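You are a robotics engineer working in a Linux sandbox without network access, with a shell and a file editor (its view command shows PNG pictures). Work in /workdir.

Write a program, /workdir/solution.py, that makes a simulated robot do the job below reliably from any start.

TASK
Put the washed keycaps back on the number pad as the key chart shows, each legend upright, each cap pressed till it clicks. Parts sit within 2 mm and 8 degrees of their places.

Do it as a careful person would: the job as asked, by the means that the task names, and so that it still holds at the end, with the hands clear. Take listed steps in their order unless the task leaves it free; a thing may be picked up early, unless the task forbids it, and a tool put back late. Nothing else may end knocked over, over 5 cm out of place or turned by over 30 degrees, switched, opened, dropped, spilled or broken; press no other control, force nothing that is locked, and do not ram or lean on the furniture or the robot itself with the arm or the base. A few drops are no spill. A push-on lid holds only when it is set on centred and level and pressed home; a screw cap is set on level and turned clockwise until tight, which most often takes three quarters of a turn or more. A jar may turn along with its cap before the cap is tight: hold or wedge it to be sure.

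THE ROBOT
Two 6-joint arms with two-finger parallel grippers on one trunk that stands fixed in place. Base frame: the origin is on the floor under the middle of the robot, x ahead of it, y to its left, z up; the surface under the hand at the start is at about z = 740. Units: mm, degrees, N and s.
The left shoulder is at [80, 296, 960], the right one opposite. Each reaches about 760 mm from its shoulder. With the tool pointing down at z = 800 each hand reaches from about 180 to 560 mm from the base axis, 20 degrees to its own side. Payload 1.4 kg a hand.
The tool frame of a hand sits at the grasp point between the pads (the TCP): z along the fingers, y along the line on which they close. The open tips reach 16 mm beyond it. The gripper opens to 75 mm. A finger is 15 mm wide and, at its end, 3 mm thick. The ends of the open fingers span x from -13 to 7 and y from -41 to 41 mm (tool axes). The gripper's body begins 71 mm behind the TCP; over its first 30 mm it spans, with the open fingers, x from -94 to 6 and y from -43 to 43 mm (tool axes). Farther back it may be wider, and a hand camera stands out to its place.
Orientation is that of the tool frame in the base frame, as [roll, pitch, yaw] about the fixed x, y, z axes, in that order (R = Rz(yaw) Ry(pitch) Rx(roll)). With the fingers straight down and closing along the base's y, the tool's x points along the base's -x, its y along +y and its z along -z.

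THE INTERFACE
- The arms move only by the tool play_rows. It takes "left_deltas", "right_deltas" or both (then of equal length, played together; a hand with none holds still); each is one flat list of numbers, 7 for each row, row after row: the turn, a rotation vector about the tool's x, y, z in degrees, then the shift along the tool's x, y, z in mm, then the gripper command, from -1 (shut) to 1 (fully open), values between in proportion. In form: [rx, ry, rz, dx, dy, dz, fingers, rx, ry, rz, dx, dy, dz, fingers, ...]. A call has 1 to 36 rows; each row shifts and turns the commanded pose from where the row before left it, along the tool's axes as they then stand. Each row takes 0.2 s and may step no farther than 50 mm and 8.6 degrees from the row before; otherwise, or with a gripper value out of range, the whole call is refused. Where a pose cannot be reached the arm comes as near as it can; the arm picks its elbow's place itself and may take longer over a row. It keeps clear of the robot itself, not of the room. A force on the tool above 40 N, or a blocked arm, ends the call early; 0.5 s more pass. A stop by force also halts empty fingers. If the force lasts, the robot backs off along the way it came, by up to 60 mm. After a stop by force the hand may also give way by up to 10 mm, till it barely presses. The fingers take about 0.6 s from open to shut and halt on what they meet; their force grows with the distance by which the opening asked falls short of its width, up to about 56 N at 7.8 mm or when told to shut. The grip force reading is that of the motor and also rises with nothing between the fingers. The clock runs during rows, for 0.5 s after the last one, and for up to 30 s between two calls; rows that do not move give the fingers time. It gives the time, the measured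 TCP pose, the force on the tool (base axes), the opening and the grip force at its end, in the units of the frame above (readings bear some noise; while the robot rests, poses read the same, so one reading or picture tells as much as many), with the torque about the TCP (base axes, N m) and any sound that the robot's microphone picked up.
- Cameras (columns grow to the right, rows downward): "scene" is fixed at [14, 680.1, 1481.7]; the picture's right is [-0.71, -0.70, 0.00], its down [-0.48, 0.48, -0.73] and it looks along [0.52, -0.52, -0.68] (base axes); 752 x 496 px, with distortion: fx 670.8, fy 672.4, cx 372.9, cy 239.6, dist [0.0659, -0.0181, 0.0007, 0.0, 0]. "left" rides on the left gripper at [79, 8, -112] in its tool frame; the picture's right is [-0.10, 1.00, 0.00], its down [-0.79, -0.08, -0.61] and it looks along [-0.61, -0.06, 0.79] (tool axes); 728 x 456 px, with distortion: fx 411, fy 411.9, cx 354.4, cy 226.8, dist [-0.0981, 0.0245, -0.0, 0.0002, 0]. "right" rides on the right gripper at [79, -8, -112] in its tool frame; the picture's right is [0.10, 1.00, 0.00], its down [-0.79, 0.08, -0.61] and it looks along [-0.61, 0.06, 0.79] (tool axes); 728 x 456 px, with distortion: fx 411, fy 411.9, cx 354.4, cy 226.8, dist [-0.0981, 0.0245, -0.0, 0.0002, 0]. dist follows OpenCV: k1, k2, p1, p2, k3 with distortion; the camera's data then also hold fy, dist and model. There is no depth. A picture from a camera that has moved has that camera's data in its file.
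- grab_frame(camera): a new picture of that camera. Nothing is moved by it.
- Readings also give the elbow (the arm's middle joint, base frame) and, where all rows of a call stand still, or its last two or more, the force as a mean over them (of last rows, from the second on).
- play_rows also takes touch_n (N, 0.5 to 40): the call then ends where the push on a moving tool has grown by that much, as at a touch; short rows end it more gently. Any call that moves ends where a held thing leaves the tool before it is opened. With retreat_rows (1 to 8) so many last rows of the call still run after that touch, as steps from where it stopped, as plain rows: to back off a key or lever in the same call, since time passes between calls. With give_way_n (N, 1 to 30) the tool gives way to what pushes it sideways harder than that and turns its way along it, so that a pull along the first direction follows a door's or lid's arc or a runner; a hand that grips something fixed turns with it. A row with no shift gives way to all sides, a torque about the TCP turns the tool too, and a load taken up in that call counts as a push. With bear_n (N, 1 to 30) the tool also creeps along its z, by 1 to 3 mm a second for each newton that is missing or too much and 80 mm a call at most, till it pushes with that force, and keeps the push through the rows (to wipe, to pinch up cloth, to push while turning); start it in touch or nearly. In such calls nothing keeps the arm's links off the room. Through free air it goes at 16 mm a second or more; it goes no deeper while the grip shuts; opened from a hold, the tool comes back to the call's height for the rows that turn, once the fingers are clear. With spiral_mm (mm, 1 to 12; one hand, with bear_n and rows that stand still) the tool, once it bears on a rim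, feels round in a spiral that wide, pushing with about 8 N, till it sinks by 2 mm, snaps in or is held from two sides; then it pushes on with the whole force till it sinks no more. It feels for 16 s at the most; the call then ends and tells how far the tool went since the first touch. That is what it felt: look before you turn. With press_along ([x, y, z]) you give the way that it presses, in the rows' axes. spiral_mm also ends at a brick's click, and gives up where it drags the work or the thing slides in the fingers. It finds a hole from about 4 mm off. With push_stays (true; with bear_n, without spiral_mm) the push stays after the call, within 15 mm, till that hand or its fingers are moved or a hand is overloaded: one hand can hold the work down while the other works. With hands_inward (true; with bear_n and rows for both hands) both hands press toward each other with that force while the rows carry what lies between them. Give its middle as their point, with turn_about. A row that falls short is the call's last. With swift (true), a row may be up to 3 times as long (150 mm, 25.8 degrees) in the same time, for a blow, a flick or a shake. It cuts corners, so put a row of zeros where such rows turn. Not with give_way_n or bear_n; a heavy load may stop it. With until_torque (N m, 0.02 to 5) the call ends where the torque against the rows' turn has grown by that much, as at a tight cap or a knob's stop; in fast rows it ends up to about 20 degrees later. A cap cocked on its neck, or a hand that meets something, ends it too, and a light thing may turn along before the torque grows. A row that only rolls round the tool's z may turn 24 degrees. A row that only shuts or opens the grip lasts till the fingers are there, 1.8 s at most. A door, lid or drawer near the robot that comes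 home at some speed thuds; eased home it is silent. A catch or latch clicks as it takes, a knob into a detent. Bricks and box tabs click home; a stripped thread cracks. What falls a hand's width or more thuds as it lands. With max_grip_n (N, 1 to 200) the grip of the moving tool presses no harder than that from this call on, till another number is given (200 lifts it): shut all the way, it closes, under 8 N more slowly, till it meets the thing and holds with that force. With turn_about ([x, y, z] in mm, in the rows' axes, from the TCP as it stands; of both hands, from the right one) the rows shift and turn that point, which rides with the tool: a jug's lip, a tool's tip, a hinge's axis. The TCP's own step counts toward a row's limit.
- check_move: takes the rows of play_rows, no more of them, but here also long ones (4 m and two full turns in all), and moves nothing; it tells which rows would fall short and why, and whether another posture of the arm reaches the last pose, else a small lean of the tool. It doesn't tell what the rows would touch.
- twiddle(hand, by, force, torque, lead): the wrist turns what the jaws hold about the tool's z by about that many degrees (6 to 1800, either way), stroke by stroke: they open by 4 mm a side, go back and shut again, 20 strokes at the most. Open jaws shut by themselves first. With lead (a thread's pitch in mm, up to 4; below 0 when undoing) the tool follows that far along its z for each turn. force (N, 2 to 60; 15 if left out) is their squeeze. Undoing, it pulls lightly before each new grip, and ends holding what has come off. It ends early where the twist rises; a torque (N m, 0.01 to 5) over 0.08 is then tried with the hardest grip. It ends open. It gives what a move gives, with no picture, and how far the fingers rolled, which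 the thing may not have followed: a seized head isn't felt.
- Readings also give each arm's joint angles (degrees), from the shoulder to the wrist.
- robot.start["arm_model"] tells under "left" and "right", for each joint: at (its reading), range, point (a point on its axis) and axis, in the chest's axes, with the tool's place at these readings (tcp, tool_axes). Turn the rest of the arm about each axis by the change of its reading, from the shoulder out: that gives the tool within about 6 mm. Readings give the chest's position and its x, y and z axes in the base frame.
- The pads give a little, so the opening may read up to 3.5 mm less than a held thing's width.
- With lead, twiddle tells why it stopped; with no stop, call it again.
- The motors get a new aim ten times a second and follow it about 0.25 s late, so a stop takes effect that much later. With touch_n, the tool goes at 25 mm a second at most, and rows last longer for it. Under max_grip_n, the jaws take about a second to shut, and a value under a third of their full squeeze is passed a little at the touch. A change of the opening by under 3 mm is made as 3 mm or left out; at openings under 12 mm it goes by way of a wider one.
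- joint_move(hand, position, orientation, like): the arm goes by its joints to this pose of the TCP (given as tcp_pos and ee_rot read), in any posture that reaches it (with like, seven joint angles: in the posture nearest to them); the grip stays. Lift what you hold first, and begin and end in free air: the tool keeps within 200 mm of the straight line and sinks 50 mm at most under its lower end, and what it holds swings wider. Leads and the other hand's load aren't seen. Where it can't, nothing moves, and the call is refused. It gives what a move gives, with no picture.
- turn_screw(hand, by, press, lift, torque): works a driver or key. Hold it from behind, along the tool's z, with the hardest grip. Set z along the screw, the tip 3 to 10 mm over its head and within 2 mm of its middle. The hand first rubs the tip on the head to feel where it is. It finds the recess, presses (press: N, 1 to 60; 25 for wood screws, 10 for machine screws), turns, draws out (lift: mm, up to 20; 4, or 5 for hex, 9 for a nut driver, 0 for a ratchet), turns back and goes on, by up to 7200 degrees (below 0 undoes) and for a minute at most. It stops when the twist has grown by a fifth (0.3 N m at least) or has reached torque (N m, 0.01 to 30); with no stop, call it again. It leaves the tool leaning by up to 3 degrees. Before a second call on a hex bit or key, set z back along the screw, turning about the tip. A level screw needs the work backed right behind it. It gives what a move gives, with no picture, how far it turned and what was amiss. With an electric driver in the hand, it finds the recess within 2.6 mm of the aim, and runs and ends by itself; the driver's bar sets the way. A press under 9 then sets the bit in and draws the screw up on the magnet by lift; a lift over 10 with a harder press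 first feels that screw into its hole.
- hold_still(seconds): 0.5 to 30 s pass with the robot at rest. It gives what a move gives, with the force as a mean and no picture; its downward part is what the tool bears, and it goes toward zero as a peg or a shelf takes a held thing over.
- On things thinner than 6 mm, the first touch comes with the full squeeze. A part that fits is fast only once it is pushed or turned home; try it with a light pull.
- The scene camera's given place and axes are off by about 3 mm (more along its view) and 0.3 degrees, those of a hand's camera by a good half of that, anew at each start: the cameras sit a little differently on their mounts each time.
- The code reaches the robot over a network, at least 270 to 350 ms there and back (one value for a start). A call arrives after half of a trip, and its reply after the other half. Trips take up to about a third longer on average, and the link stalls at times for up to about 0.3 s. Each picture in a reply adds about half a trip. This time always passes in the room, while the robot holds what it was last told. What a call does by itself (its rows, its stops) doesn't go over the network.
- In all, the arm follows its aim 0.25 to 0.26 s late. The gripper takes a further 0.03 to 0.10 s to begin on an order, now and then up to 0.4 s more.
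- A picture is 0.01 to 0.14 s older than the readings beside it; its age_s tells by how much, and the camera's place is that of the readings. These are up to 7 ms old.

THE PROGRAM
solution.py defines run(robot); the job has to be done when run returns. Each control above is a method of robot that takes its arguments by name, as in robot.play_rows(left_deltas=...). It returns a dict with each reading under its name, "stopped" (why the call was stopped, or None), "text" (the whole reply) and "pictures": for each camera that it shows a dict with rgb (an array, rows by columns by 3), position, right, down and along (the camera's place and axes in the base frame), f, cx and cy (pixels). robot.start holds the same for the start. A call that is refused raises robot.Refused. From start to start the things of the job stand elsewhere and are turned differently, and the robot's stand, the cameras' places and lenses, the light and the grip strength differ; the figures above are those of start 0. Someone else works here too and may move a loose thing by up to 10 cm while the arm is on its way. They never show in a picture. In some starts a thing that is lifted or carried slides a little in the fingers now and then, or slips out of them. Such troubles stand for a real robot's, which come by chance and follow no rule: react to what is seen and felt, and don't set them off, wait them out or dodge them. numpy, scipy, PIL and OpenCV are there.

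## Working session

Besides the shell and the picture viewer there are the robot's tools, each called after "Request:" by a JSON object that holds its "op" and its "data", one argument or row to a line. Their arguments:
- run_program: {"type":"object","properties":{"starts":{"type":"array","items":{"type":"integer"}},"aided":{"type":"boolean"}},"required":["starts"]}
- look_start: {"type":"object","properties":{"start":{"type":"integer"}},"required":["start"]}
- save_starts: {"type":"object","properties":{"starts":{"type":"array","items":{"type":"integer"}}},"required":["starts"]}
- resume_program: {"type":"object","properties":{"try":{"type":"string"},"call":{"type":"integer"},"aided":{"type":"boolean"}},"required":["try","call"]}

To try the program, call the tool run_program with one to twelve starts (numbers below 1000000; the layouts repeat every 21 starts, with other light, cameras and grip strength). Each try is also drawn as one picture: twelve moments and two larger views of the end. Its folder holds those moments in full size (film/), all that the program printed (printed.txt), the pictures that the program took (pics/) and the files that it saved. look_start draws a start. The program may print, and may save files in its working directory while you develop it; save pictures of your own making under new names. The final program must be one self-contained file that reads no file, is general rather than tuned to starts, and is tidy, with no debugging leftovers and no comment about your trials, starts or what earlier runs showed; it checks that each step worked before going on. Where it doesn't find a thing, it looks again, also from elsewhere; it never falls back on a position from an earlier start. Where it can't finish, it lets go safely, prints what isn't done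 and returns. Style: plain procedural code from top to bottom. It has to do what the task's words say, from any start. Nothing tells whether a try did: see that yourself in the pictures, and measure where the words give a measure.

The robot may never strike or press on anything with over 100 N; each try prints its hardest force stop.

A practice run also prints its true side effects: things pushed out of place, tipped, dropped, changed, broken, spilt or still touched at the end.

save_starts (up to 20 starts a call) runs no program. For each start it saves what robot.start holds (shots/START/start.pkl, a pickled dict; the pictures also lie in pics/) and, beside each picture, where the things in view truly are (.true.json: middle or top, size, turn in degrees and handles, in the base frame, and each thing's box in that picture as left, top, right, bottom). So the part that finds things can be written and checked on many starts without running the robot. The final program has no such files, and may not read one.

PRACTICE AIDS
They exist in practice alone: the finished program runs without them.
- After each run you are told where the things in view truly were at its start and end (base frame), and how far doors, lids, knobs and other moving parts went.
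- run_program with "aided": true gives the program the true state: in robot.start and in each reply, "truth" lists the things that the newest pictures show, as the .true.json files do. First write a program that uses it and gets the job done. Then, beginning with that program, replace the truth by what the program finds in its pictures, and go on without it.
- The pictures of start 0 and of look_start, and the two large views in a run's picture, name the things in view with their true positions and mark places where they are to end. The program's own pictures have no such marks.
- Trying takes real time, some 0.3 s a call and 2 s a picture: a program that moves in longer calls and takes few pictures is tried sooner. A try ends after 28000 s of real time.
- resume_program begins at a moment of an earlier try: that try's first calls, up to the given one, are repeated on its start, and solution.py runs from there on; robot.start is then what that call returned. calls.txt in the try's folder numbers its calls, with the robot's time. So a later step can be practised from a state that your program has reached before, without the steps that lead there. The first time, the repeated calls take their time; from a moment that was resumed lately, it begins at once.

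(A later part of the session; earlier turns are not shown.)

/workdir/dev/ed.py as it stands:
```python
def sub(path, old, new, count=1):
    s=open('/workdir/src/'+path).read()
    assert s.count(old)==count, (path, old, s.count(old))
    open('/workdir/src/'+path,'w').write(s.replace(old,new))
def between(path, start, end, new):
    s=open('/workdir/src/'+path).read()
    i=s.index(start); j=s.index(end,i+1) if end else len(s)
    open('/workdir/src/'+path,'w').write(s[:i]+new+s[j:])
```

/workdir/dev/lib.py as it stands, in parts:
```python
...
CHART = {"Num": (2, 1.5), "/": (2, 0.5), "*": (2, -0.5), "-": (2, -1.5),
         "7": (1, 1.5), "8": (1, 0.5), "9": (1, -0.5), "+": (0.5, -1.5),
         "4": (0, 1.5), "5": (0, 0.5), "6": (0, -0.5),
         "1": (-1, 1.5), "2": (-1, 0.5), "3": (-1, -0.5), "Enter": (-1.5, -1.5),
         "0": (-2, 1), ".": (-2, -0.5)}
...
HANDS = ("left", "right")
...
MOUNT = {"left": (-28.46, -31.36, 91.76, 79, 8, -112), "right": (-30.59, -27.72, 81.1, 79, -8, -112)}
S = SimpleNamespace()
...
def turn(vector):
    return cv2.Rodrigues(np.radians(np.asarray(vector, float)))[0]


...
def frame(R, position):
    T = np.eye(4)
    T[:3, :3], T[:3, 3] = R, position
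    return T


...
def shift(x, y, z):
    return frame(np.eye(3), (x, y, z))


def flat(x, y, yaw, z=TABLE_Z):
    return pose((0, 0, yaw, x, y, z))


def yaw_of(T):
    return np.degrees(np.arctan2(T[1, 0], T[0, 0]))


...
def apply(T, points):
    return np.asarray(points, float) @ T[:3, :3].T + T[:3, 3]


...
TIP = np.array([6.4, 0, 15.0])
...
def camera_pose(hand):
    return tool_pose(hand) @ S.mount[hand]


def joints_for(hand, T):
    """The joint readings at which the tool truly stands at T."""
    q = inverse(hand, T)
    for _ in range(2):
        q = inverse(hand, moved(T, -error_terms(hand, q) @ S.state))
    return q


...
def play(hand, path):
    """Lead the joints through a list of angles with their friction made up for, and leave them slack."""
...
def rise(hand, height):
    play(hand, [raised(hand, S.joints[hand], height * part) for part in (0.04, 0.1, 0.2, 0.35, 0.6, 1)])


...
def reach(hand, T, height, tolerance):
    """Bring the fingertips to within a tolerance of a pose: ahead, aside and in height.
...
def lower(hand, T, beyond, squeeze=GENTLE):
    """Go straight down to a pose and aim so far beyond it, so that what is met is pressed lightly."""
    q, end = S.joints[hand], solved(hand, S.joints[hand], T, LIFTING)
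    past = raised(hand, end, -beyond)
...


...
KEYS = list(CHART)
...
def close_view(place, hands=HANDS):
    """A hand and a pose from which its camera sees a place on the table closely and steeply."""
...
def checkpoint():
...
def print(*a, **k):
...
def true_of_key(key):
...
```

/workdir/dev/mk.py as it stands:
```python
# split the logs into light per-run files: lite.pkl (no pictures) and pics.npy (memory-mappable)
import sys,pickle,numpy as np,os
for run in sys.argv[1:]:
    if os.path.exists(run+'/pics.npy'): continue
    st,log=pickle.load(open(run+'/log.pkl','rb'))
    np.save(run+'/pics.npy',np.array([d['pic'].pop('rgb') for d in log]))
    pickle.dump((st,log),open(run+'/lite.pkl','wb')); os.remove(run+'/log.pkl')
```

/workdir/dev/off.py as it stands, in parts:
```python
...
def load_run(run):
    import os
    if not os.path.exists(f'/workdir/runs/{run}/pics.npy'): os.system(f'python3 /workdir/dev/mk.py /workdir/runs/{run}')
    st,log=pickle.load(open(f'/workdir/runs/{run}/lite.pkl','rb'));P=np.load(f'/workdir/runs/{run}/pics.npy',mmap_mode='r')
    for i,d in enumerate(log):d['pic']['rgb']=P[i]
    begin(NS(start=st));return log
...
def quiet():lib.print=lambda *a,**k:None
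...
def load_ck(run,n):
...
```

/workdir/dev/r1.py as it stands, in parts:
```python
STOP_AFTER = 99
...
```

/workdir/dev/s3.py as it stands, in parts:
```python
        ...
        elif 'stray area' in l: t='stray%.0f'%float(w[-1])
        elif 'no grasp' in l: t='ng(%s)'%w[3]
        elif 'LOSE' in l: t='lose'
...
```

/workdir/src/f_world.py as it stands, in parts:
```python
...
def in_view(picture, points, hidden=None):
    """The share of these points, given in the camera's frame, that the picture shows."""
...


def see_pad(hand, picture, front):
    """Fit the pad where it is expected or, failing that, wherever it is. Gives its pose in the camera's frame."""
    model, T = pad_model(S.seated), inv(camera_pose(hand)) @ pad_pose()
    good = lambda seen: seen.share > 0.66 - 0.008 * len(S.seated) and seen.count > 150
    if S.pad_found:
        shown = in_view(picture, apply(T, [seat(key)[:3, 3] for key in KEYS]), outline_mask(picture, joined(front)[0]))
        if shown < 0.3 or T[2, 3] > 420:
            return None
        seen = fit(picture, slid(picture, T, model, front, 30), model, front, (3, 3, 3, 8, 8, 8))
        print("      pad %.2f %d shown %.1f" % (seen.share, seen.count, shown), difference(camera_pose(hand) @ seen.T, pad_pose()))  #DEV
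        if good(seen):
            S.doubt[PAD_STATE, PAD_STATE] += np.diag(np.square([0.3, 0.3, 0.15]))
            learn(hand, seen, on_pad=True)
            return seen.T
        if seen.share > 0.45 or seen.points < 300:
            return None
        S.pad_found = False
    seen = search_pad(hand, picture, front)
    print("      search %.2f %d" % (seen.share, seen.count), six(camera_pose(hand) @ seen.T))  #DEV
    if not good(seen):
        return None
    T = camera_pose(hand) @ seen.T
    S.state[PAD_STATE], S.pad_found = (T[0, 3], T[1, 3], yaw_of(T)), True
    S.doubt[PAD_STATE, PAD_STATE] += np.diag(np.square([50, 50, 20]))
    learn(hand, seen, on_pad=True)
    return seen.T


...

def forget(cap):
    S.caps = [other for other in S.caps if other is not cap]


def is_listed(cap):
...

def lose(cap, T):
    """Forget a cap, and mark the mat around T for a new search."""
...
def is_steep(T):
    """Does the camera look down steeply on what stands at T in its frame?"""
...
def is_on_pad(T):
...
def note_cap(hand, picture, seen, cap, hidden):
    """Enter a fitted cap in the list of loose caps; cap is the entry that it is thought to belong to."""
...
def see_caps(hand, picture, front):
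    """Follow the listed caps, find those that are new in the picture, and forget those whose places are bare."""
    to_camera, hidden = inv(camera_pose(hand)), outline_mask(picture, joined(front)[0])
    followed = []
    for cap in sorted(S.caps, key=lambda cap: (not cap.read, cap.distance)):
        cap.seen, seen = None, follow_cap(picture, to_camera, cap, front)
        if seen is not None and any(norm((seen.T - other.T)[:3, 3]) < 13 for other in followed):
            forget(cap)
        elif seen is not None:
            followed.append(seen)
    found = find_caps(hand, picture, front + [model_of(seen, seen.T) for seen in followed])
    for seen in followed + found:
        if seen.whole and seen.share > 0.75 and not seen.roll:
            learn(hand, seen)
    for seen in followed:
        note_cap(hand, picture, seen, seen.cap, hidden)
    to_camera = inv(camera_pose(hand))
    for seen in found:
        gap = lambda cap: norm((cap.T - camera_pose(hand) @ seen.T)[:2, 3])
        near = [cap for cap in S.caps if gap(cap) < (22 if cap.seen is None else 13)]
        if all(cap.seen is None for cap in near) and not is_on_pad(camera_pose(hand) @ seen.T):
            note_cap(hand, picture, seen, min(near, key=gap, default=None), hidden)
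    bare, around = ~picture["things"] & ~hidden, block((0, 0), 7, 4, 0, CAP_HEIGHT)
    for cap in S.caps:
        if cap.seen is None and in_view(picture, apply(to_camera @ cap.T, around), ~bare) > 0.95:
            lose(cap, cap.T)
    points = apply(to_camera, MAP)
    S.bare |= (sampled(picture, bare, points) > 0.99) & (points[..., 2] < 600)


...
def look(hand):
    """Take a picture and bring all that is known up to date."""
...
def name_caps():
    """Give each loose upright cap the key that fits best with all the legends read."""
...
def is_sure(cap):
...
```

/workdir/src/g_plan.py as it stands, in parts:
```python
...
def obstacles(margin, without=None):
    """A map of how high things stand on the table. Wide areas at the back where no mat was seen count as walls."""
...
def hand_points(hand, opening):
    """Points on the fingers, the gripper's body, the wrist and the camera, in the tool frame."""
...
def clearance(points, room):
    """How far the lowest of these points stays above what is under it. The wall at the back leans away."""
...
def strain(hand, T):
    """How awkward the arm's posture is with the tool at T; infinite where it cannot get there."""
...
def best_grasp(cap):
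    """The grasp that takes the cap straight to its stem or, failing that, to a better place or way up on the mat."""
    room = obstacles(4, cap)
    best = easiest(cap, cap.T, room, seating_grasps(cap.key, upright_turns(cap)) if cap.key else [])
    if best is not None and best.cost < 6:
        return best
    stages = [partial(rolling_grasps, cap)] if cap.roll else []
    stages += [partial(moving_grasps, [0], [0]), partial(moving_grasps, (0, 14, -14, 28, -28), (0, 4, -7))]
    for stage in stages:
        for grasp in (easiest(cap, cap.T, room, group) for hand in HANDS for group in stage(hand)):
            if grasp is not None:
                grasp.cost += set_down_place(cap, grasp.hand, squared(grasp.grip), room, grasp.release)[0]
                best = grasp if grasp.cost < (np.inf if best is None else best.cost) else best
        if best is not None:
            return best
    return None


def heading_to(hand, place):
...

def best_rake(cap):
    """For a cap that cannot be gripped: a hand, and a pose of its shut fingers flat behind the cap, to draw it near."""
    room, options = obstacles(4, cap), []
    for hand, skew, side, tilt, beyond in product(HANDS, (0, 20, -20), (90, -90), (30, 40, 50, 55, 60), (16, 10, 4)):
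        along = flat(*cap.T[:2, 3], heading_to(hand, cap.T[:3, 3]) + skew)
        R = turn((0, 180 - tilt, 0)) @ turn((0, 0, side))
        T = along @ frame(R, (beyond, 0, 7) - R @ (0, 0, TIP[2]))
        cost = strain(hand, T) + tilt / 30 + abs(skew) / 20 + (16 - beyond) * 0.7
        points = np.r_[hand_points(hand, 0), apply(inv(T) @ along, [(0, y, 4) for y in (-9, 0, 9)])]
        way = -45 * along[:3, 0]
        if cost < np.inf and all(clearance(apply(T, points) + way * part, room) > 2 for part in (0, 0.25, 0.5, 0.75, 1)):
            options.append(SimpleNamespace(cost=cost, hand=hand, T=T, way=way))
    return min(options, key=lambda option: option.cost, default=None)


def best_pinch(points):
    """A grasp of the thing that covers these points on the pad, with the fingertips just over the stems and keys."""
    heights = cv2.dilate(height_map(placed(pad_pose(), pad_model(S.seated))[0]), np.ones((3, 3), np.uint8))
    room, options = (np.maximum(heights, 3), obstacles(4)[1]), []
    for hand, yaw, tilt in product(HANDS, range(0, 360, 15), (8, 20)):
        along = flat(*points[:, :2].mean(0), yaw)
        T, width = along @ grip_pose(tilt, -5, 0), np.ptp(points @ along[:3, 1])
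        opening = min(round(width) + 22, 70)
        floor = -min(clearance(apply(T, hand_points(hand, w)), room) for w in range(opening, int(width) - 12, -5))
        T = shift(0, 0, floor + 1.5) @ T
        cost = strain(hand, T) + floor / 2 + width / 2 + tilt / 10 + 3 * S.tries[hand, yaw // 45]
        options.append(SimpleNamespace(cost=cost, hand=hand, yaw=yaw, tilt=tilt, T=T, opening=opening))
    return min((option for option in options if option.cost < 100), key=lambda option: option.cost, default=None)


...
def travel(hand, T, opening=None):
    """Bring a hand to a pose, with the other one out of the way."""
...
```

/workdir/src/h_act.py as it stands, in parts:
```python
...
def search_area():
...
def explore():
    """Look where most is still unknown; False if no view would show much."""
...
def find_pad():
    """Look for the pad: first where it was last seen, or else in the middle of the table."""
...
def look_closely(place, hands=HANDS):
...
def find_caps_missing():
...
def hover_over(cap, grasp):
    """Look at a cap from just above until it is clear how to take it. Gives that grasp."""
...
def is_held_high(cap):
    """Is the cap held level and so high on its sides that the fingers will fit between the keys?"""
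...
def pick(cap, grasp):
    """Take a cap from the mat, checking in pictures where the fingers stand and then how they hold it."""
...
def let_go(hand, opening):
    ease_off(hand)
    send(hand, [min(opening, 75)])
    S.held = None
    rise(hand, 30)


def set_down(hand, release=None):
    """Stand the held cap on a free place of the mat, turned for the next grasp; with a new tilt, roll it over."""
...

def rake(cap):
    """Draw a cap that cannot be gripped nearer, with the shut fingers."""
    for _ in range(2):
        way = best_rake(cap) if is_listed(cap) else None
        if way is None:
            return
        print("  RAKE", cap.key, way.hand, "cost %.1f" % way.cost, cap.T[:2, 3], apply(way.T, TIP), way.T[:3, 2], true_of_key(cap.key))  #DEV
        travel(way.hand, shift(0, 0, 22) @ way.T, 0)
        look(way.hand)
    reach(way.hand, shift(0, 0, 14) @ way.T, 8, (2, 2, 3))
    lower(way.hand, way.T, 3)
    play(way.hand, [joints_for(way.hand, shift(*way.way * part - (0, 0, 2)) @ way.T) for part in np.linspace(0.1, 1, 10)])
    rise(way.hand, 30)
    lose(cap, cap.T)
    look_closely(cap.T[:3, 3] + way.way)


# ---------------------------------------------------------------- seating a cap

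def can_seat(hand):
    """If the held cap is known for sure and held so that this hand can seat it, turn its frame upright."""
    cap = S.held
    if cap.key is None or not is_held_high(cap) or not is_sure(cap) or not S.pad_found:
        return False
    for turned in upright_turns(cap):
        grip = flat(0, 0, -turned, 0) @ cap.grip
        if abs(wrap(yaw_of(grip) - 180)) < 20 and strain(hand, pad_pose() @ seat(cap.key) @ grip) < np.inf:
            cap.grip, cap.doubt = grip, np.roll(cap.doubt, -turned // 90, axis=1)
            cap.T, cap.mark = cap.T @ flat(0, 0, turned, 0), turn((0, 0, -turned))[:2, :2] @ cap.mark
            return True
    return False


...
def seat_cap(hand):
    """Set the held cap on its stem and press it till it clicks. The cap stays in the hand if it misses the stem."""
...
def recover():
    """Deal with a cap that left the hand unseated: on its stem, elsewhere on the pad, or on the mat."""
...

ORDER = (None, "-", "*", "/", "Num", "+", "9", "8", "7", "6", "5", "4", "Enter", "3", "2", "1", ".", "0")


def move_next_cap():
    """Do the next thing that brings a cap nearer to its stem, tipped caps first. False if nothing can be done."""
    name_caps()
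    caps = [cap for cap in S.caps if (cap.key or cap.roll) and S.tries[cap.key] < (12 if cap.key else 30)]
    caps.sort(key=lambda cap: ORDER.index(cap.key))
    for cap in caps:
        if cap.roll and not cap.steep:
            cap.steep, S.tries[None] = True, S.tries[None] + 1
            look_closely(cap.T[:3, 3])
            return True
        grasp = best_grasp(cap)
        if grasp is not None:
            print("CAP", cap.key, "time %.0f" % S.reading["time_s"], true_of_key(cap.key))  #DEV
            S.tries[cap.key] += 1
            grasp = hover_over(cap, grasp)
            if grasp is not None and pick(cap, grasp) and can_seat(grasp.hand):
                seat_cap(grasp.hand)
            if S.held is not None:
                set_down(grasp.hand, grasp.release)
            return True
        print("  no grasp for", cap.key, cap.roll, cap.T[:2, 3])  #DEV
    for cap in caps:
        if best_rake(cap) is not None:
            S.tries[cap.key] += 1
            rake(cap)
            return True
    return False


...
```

```bash
cd /workdir && cat > dev/w4.py <<'E'
import sys,re,numpy as np
rows=[]
for d in sys.argv[1:]:
    L=[l for l in open(d+'/out.txt')]
    for i,l in enumerate(L):
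        if 'SEATED' in l and 'NOT' not in l:
            O=[x for x in L[max(0,i-30):i] if 'off seat' in x][-2:]
            def yaw(x):
                m=re.search(r'\(\[.*?\], (\S+), (\S+),',x);return (float(m.group(1))+180)%180-90 if m else np.nan
            def est(x): return [float(v) for v in re.search(r'off seat \[(.*?)\]',x).group(1).split()]
            if len(O)==2: rows.append((d[-7:],l.split()[1],est(O[0])[2],yaw(O[0]),est(O[1])[2],yaw(O[1]),yaw(l),int(re.findall(r'#(\d+)',''.join(L[i-8:i]))[-1])))
R=np.array([r[2:7] for r in rows],float)
print('mean',np.nanmean(R,0).round(2),'sd',np.nanstd(R,0).round(2))
for r in rows:
    if abs(r[6])>=3.5 and r[0] not in('start16','start13'):print(r)
print(np.nanstd(R[:,4]-R[:,3]),np.nanstd(R[:,3]-R[:,1]),np.nanstd(R[:,1]+R[:,0]),np.nanstd(R[:,1]-R[:,0]))
E
python3 dev/w4.py runs/033_start{0,4,7,10,11,15,3,19,14,17}; grep -B3 -A3 "stopped" runs/033_start10/out.txt runs/033_start17/out.txt | cut -c1-330
```

```text
mean [-0.02 -0.54  0.01 -0.58 -0.59] sd [0.14 1.49 0.16 1.4  1.38]
('_start7', '5', 0.07, 4.0, -0.01, 4.0, 4.0, 303)
('start11', '5', -0.09, -4.0, -0.01, -4.0, -4.0, 324)
0.3100205715216346 0.3903419832727777 1.516648627891946 1.4776717019612713
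runs/033_start10/out.txt-      held (0.93401057, array([0.75, 0.25])) w 13.6
runs/033_start10/out.txt-  off seat [ 0.12 -0.22  0.07 -0.14  0.05 -1.71] F [0.2, 0.0, 3.7] [([561.0, 21.0, 769.0], -89.0, 1, [762.0, 775.0])]
runs/033_start10/out.txt-   #56 t 136 r  5 rows p [552.8, 30.8, 789.1] aim-q [-0.14  6.85  3.71  5.8  -1.07 -0.14] F [-5.0, -2.9, 15.6] w 13.6 22.3 
runs/033_start10/out.txt:   #57 t 139 r  5 rows p [555.4, 30.9, 793.9] aim-q [0. 0. 0. 0. 0. 0.] F [-4.6, -4.0, 2.0] w 13.6 22.3 ['heard: snap', 'stops so far: 1', 'stopped in row 5 (right hand): the arm was blocked; the commanded pose is now the measured one']
runs/033_start10/out.txt-  clicked at 20
runs/033_start10/out.txt-   #58 t 140 r  3 rows p [555.6, 31.4, 794.6] aim-q [-0.03 -0.14  0.43 -0.3  -0.01 -0.03] F [-4.8, -3.7, 2.3] w 13.4 22.7 ['stops so far: 1']
runs/033_start10/out.txt-   #59 t 142 r  1 rows p [554.7, 31.0, 794.2] aim-q [-0.02 -0.07  0.29 -0.42  0.08 -0.02] F [-11.2, -8.8, 0.5] w 16.5 0.3 ['stops so far: 1']
--
runs/033_start17/out.txt-  GRIP h 9.1 felt 8.9 24.8
runs/033_start17/out.txt-      moved? [-1.25  0.  ] 0.8402286 None tip [0.62 0.   9.07] felt 8.9
runs/033_start17/out.txt-      REFIT 0.80 43 turn [ 0.01 -0.2  -0.  ] tip [0.75 0.   8.81] excess 0.2 [-0.5  0. ] 0.8426946
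runs/033_start17/out.txt:   #410 t 955 l  8 rows p [422.6, 40.3, 780.6] aim-q [0. 0. 0. 0. 0. 0.] F [0.6, 0.5, 0.0] w 0.0 28.4 ['stopped in row 8 (left hand): the held thing left the tool; the commanded pose is now the measured one']
runs/033_start17/out.txt-   DROPPED 5 [([417.0, 31.0, 746.0], -177.0, 0, [740.0, 752.0])]
runs/033_start17/out.txt-   LOSE 5 0 [419.99  29.86 769.98]
runs/033_start17/out.txt-   #411 t 957 l  8 rows p [422.2, 40.5, 802.9] aim-q [ 0.01 -0.35  0.08  0.03  0.05  0.06] F [2.1, -0.7, -1.2] w 0.0 28.2 
```

```bash
cd /workdir && cat > /tmp/e.py <<'E'
import sys; sys.path.insert(0,'/workdir/dev')
from ed import *
sub('f_world.py','''        if seen.share > 0.45 or seen.points < 300:
''','''        if seen.share > 0.45 or seen.points < 300 or not is_steep(T):
''')
sub('f_world.py','''def forget(cap):
''','''def gap(A, B):
    return norm((A - B)[:2, 3])


def forget(cap):
''')
sub('f_world.py','''        gap = lambda cap: norm((cap.T - camera_pose(hand) @ seen.T)[:2, 3])
        near = [cap for cap in S.caps if gap(cap) < (22 if cap.seen is None else 13)]
        if all(cap.seen is None for cap in near) and not is_on_pad(camera_pose(hand) @ seen.T):
            note_cap(hand, picture, seen, min(near, key=gap, default=None), hidden)
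''','''        T = camera_pose(hand) @ seen.T
        near = [cap for cap in S.caps if gap(cap.T, T) < (22 if cap.seen is None else 13)]
        if all(cap.seen is None for cap in near) and not is_on_pad(T):
            note_cap(hand, picture, seen, min(near, key=lambda cap: gap(cap.T, T), default=None), hidden)
''')
sub('f_world.py','''    for cap in S.caps:
        if cap.seen is None and in_view(picture, apply(to_camera @ cap.T, around), ~bare) > 0.95:
            lose(cap, cap.T)
''','''    for cap in [cap for cap in S.caps if cap.seen is None]:
        doubled = any(other.seen is not None and gap(cap.T, other.T) < 32 and other.distance < cap.distance + 60
                      for other in S.caps)
        if doubled or in_view(picture, apply(to_camera @ cap.T, around), ~bare) > 0.95:
            lose(cap, cap.T)
''')
sub('f_world.py','forget those whose places are bare."""','drop entries that are bare or double."""')
sub('g_plan.py','(0, 4, -7))','(0, 4, -3))')
between('g_plan.py','def best_rake','def best_pinch','''def best_rake(cap):
    """For a cap too far out to be gripped: a hand, and a pose of its shut fingers on the cap's far edge."""
    room, options = obstacles(4, cap), []
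    for hand, skew, side, tilt, beyond in product(HANDS, (0, 20, -20), (90, -90), (30, 40, 50, 55, 60, 63), (20, 16, 11, 6)):
        along = flat(*cap.T[:2, 3], heading_to(hand, cap.T[:3, 3]) + skew)
        R = turn((0, 180 - tilt, 0)) @ turn((0, 0, side))
        T, way = along @ frame(R, (beyond, 0, 8) - R @ (0, 0, TIP[2])), -45 * along[:3, 0]
        cost = strain(hand, T) + tilt / 30 + abs(skew) / 20 + (20 - beyond) * 0.7
        if cost < np.inf and cap.T[0, 3] > 400:
            lane = np.r_[apply(T, hand_points(hand, 0)), apply(along, [(0, y, 4) for y in (-9, 0, 9)])]
            sight = np.linspace(apply(along, (0, 0, 4)), apply(T, MOUNT[hand][3:]) + (0, 0, 40), 20)
            if clearance(np.vstack([sight] + [lane + way * part for part in np.linspace(0, 1, 5)]), room) > 2:
                options.append(SimpleNamespace(cost=cost, hand=hand, T=T, way=way))
    return min(options, key=lambda option: option.cost, default=None)


''')
between('h_act.py','def rake(cap)','# ---------------------------------------------------------------- seating','''def rake(cap, way):
    """Draw a cap that is too far out to be gripped nearer, pressing lightly on it with the shut fingers."""
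    for height in (45, 30):
        print("  RAKE", cap.key, way.hand, "cost %.1f" % way.cost, cap.T[:2, 3], apply(way.T, TIP), way.T[:3, 2], true_of_key(cap.key))  #DEV
        travel(way.hand, shift(0, 0, height) @ way.T, 0)
        look(way.hand)
        hand, way = way.hand, best_rake(cap) if is_listed(cap) else None
        if way is None or way.hand != hand:
            return
    reach(hand, shift(0, 0, 16) @ way.T, 10, (2, 2, 4))
    lower(hand, way.T, 10)
    play(hand, [joints_for(hand, shift(*way.way * part - (0, 0, 14)) @ way.T) for part in np.linspace(0.08, 1, 12)])
    rise(hand, 35)
    lose(cap, cap.T)
    look_closely(cap.T[:3, 3] + way.way)


''')
sub('h_act.py','''    S.held = None
    rise(hand, 30)
''','''    S.held, S.opening[hand] = None, S.reading[hand + "_width"]
    rise(hand, 30)
''')
sub('h_act.py','''def can_seat(hand):
    """If the held cap is known for sure and held so that this hand can seat it, turn its frame upright."""
    cap = S.held
    if cap.key is None or not is_held_high(cap) or not is_sure(cap) or not S.pad_found:
''','''def is_due(key):
    """Each row is filled from the right, because between two seated caps the opening fingers would jam."""
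    return all(other in S.seated or S.tries[other] >= MOST_TRIES for other, (row, column) in CHART.items()
               if column < CHART[key][1] and abs(row - CHART[key][0]) < 1)


def can_seat(hand):
    """If the held cap is known for sure and held so that this hand can seat it, turn its frame upright."""
    cap = S.held
    if not (cap.key and is_due(cap.key) and is_held_high(cap) and is_sure(cap) and S.pad_found):
''')
between('h_act.py','def move_next_cap',None,'''def handle(cap, grasp):
    """Take a cap and seat it; if it cannot be seated yet, stand it on a better place."""
    print("CAP", cap.key, "time %.0f" % S.reading["time_s"], true_of_key(cap.key))  #DEV
    grasp = hover_over(cap, grasp)
    if grasp is not None and pick(cap, grasp) and can_seat(grasp.hand):
        seat_cap(grasp.hand)
    if S.held is not None:
        set_down(grasp.hand, grasp.release)


def move_next_cap():
    """Do the next thing that brings a cap nearer to its stem, tipped caps first. False if nothing can be done."""
    name_caps()
    caps = [cap for cap in S.caps if (cap.key or cap.roll) and S.tries[cap.key] < MOST_TRIES * (1 if cap.key else 3)]
    blocked = []
    for cap in sorted(caps, key=lambda cap: ORDER.index(cap.key)):
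        if cap.key and not is_due(cap.key) and all(gap(cap.T, other.T) > 60 for other in blocked):
            continue
        key, grasp = cap.key, best_grasp(cap) if cap.steep or not cap.roll else None
        if grasp is not None:
            handle(cap, grasp)
        elif not cap.steep:
            print("  closer look for", cap.key, cap.roll, cap.T[:2, 3])  #DEV
            look_closely(cap.T[:3, 3])
            cap.steep = True
        elif (way := best_rake(cap)) is not None:
            rake(cap, way)
        else:
            print("  no grasp for", cap.key, cap.roll, cap.T[:2, 3])  #DEV
            blocked.append(cap)
            continue
        S.tries[key] += 1
        return True
    return False


def work():
    """Seat the caps one by one. When none can be taken, search the table anew; in the end go on without those missing."""
    searches = 0
    while any(key not in S.seated and S.tries[key] < MOST_TRIES for key in KEYS):
        checkpoint()  #DEV
        if len(S.seated) >= STOP_AFTER:  #DEV
            break  #DEV
        if not S.pad_found:
            find_pad()
        if S.pad_found and S.mislaid is not None and S.tries["mislaid"] < 25:
            recover()
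            continue
        find_caps_missing()
        if S.pad_found and move_next_cap() or explore():
            continue
        searches += 1
        if searches < 3:
            S.unknown = search_area()
        else:
            S.tries.update({key: MOST_TRIES for key in KEYS if is_due(key)})


''')
sub('h_act.py','''"1", ".", "0")
''','''"1", ".", "0")
MOST_TRIES = 16
''')
E
python3 /tmp/e.py; sed -i "s/        elif 'no grasp' in l/        elif 'closer look' in l: t='cl(%s)'%w[3]\n        elif 'no grasp' in l/" dev/s3.py; bash dev/build.sh dev/r1.py; cat dev/u1.py
```

```text
import sys; sys.path.insert(0,'dev')
from off import *
quiet()
for run in sys.argv[1:]:
    log=load_run(run);th=all_truth(log[:14])
    t0=time.time();n=0
    for d in log:
        if d['r'][d['h']+'_width']<70:break
        replay(d);n+=1
    print(run,n,'pics %.1f s'%(time.time()-t0),len(S.caps),'pad',S.state[PAD_STATE],[close_view(pad_pose()[:3,3],[h])[1] is not None for h in HANDS])
    for cap in S.caps:
        t0=time.time();g=best_grasp(cap) if cap.key or cap.roll else None;t1=time.time()
        s='%s %s %s'%(g.hand[0],g.turned,g.tilt)+' %.1f'%g.cost+(' D' if g.direct else '') if g else 'NONE'
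        if g is None:
            r=best_rake(cap);s+=' rake '+('%s %.1f %s %s'%(r.hand,r.cost,r.T[:3,2],apply(r.T,(0,0,15))-cap.T[:3,3]) if r else 'NONE')
        e=norm(np.array(th[cap.key]['centre'][:2])-cap.T[:2,3]) if cap.key in th else -1
        if not(g and g.direct and 0<=e<8 and not cap.roll): print('   ',cap.key,cap.roll,cap.T[:2,3].round(),'err %.0f'%e,cap.read,'%.0f'%cap.distance,s,'%.1fs %.1fs'%(t1-t0,time.time()-t1))
```

```bash
cd /workdir; python3 dev/u1.py 033_start15 033_start7 033_start14 033_start17 033_start4 033_start13 2>&1 | awk '/^033/ || /NONE/ || $3 ~ /\[(6[2-9]|7)/' | cut -c1-200
```

```text
033_start15 10 pics 5.8 s 17 pad [522.22  98.9   -0.27] [True, True]
    8 0 [678. 368.] err 4 True 315 l 270 45 7.0 0.2s 0.0s
    / 0 [782. 329.] err 5 True 396 NONE rake NONE 0.5s 0.2s
033_start7 10 pics 5.0 s 18 pad [521.31 148.83  -0.16] [True, True]
    7 0 [740. -97.] err 4 True 395 NONE rake right 6.7 [ 0.83  0.25 -0.5 ] [19.16  5.72  8.  ] 0.5s 0.2s
    None 0 [695. 100.] err -1 False 851 NONE rake NONE 0.0s 0.2s
    1 0 [626. 415.] err 1 True 347 l 0 28 6.0 0.2s 0.0s
033_start14 22 pics 8.5 s 18 pad [522.34 148.41  -0.43] [True, True]
    2 0 [630.  87.] err 3 True 305 l 270 35 7.5 0.2s 0.0s
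    1 0 [725. 424.] err 4 True 355 l 298 48 13.4 0.6s 0.0s
    None 0 [437. 783.] err -1 False 781 NONE rake left 2.0 [ 0.31  0.39 -0.87] [12.31 15.76  8.  ] 0.0s 0.2s
033_start17 23 pics 8.9 s 18 pad [523.04  50.18  -0.01] [True, True]
    6 0 [723. 266.] err 1 True 399 NONE rake left 2.8 [ 0.77 -0.04 -0.64] [19.97 -1.02  8.  ] 0.5s 0.2s
    None 0 [596. 684.] err -1 False 821 NONE rake NONE 0.0s 0.2s
033_start4 20 pics 7.7 s 19 pad [523.41  50.74   0.07] [True, True]
    Enter 0 [676. 258.] err 8 True 368 l 0 45 10.5 0.2s 0.0s
    None 0 [662.   9.] err -1 False 858 NONE rake NONE 0.0s 0.2s
    Num 0 [694. 332.] err 8 True 357 l 0 48 11.0 0.2s 0.0s
    None 0 [830. 124.] err -1 False 843 NONE rake NONE 0.0s 0.2s
033_start13 11 pics 5.4 s 17 pad [521.22  50.56  -0.16] [True, True]
```

```bash
cd /workdir && cat > dev/w5.py <<'E'
import sys; sys.path.insert(0,'dev')
from off import *
for run,n,key,pos in [('033_start15',615,'/',(783,333)),('033_start15',615,'/',(790,333)),('033_start15',615,'/',(800,333)),('033_start17',600,'6',(722,267)),('033_start7',498,'7',(744,-96)),('033_start14',600,'1',(722,426))]:
    log=load_run(run);k=load_ck(run,n);quiet()
    cap=[c for c in S.caps if c.key==key][0];cap.T[:2,3]=pos;S.caps=[c for c in S.caps if c is cap or gap(c.T,cap.T)>32]
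    g=best_grasp(cap);r=best_rake(cap)
    print(run,pos,'yaw %.0f'%yaw_of(cap.T),g and (g.hand,g.turned,g.tilt,round(g.cost,1)),r and (r.hand,round(r.cost,1),r.T[:3,2],apply(r.T,(0,0,15))-cap.T[:3,3],joints_for(r.hand,r.T)), close_view(cap.T[:3,3])[0])
E
python3 dev/w5.py
```

```text
033_start15 (783, 333) yaw 62 None ('left', 16.0, array([ 0.83, -0.26, -0.5 ]), array([10.5 , -3.29,  8.  ]), array([  -2.21,   92.33,   27.27,    6.05,   75.07, -101.99])) None
033_start15 (790, 333) yaw 62 None None None
033_start15 (800, 333) yaw 62 None None None
033_start17 (722, 267) yaw 79 ('left', 270, 48, 13.6) ('left', 2.8, array([ 0.82, -0.04, -0.57]), array([19.98, -1.  ,  8.  ]), array([  7.33,  76.5 ,  56.24,  -2.79,  94.29, -86.78])) left
033_start7 (744, -96) yaw 65 None ('right', 6.3, array([ 0.7 ,  0.52, -0.5 ]), array([16.05, 11.93,  8.  ]), array([  15.07,   86.77,   39.13,   -2.09,   69.7 , -104.28])) None
033_start14 (722, 426) yaw 74 ('left', 284, 48, 11.8) ('left', 2.7, array([ 0.75,  0.14, -0.64]), array([19.65,  3.74,  8.  ]), array([-14.36,  77.11,  51.04,   3.74,  89.38,  87.25])) left
```

```bash
cd /workdir && cat > /tmp/e.py <<'E'
import sys; sys.path.insert(0,'/workdir/dev')
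from ed import *
sub('g_plan.py','(20, 16, 11, 6))','(20, 16, 12, 8, 4))')
sub('g_plan.py','(beyond, 0, 8) - R','(beyond, 0, 11) - R')
sub('h_act.py','''    reach(hand, shift(0, 0, 16) @ way.T, 10, (2, 2, 4))
    lower(hand, way.T, 10)
    play(hand, [joints_for(hand, shift(*way.way * part - (0, 0, 14)) @ way.T) for part in np.linspace(0.08, 1, 12)])
''','''    reach(hand, shift(0, 0, 14) @ way.T, 10, (2, 2, 4))
    lower(hand, way.T, 6)
    steps = [way.way * part - (0, 0, min(8 + 50 * part, 18)) for part in np.linspace(0.06, 1, 13)]
    play(hand, [joints_for(hand, shift(*step) @ way.T) for step in steps])
''')
E
python3 /tmp/e.py; bash dev/build.sh dev/r1.py; python3 dev/w5.py
```

```text
033_start15 (783, 333) yaw 62 None ('left', 12.4, array([ 0.85, -0.27, -0.45]), array([15.27, -4.78, 11.  ]), array([  -2.19,   93.06,   27.81,    1.67,   74.56, -101.04])) None
033_start15 (790, 333) yaw 62 None ('left', 17.7, array([ 0.85, -0.27, -0.45]), array([ 7.63, -2.39, 11.  ]), array([  -2.43,   92.61,   28.74,    1.24,   74.32, -101.17])) None
033_start15 (800, 333) yaw 62 None None None
033_start17 (722, 267) yaw 79 ('left', 270, 48, 13.6) ('left', 2.8, array([ 0.82, -0.04, -0.57]), array([19.98, -1.  , 11.  ]), array([  7.33,  76.03,  56.47,  -2.56,  94.29, -86.78])) left
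033_start7 (744, -96) yaw 65 None ('right', 5.6, array([ 0.72,  0.53, -0.45]), array([16.05, 11.93, 11.  ]), array([  14.91,   85.74,   43.48,   -8.5 ,   69.02, -103.37])) None
033_start14 (722, 426) yaw 74 ('left', 284, 48, 11.8) ('left', 2.7, array([ 0.75,  0.14, -0.64]), array([19.65,  3.74, 11.  ]), array([-14.36,  76.66,  51.25,   3.98,  89.38,  87.25])) left
```

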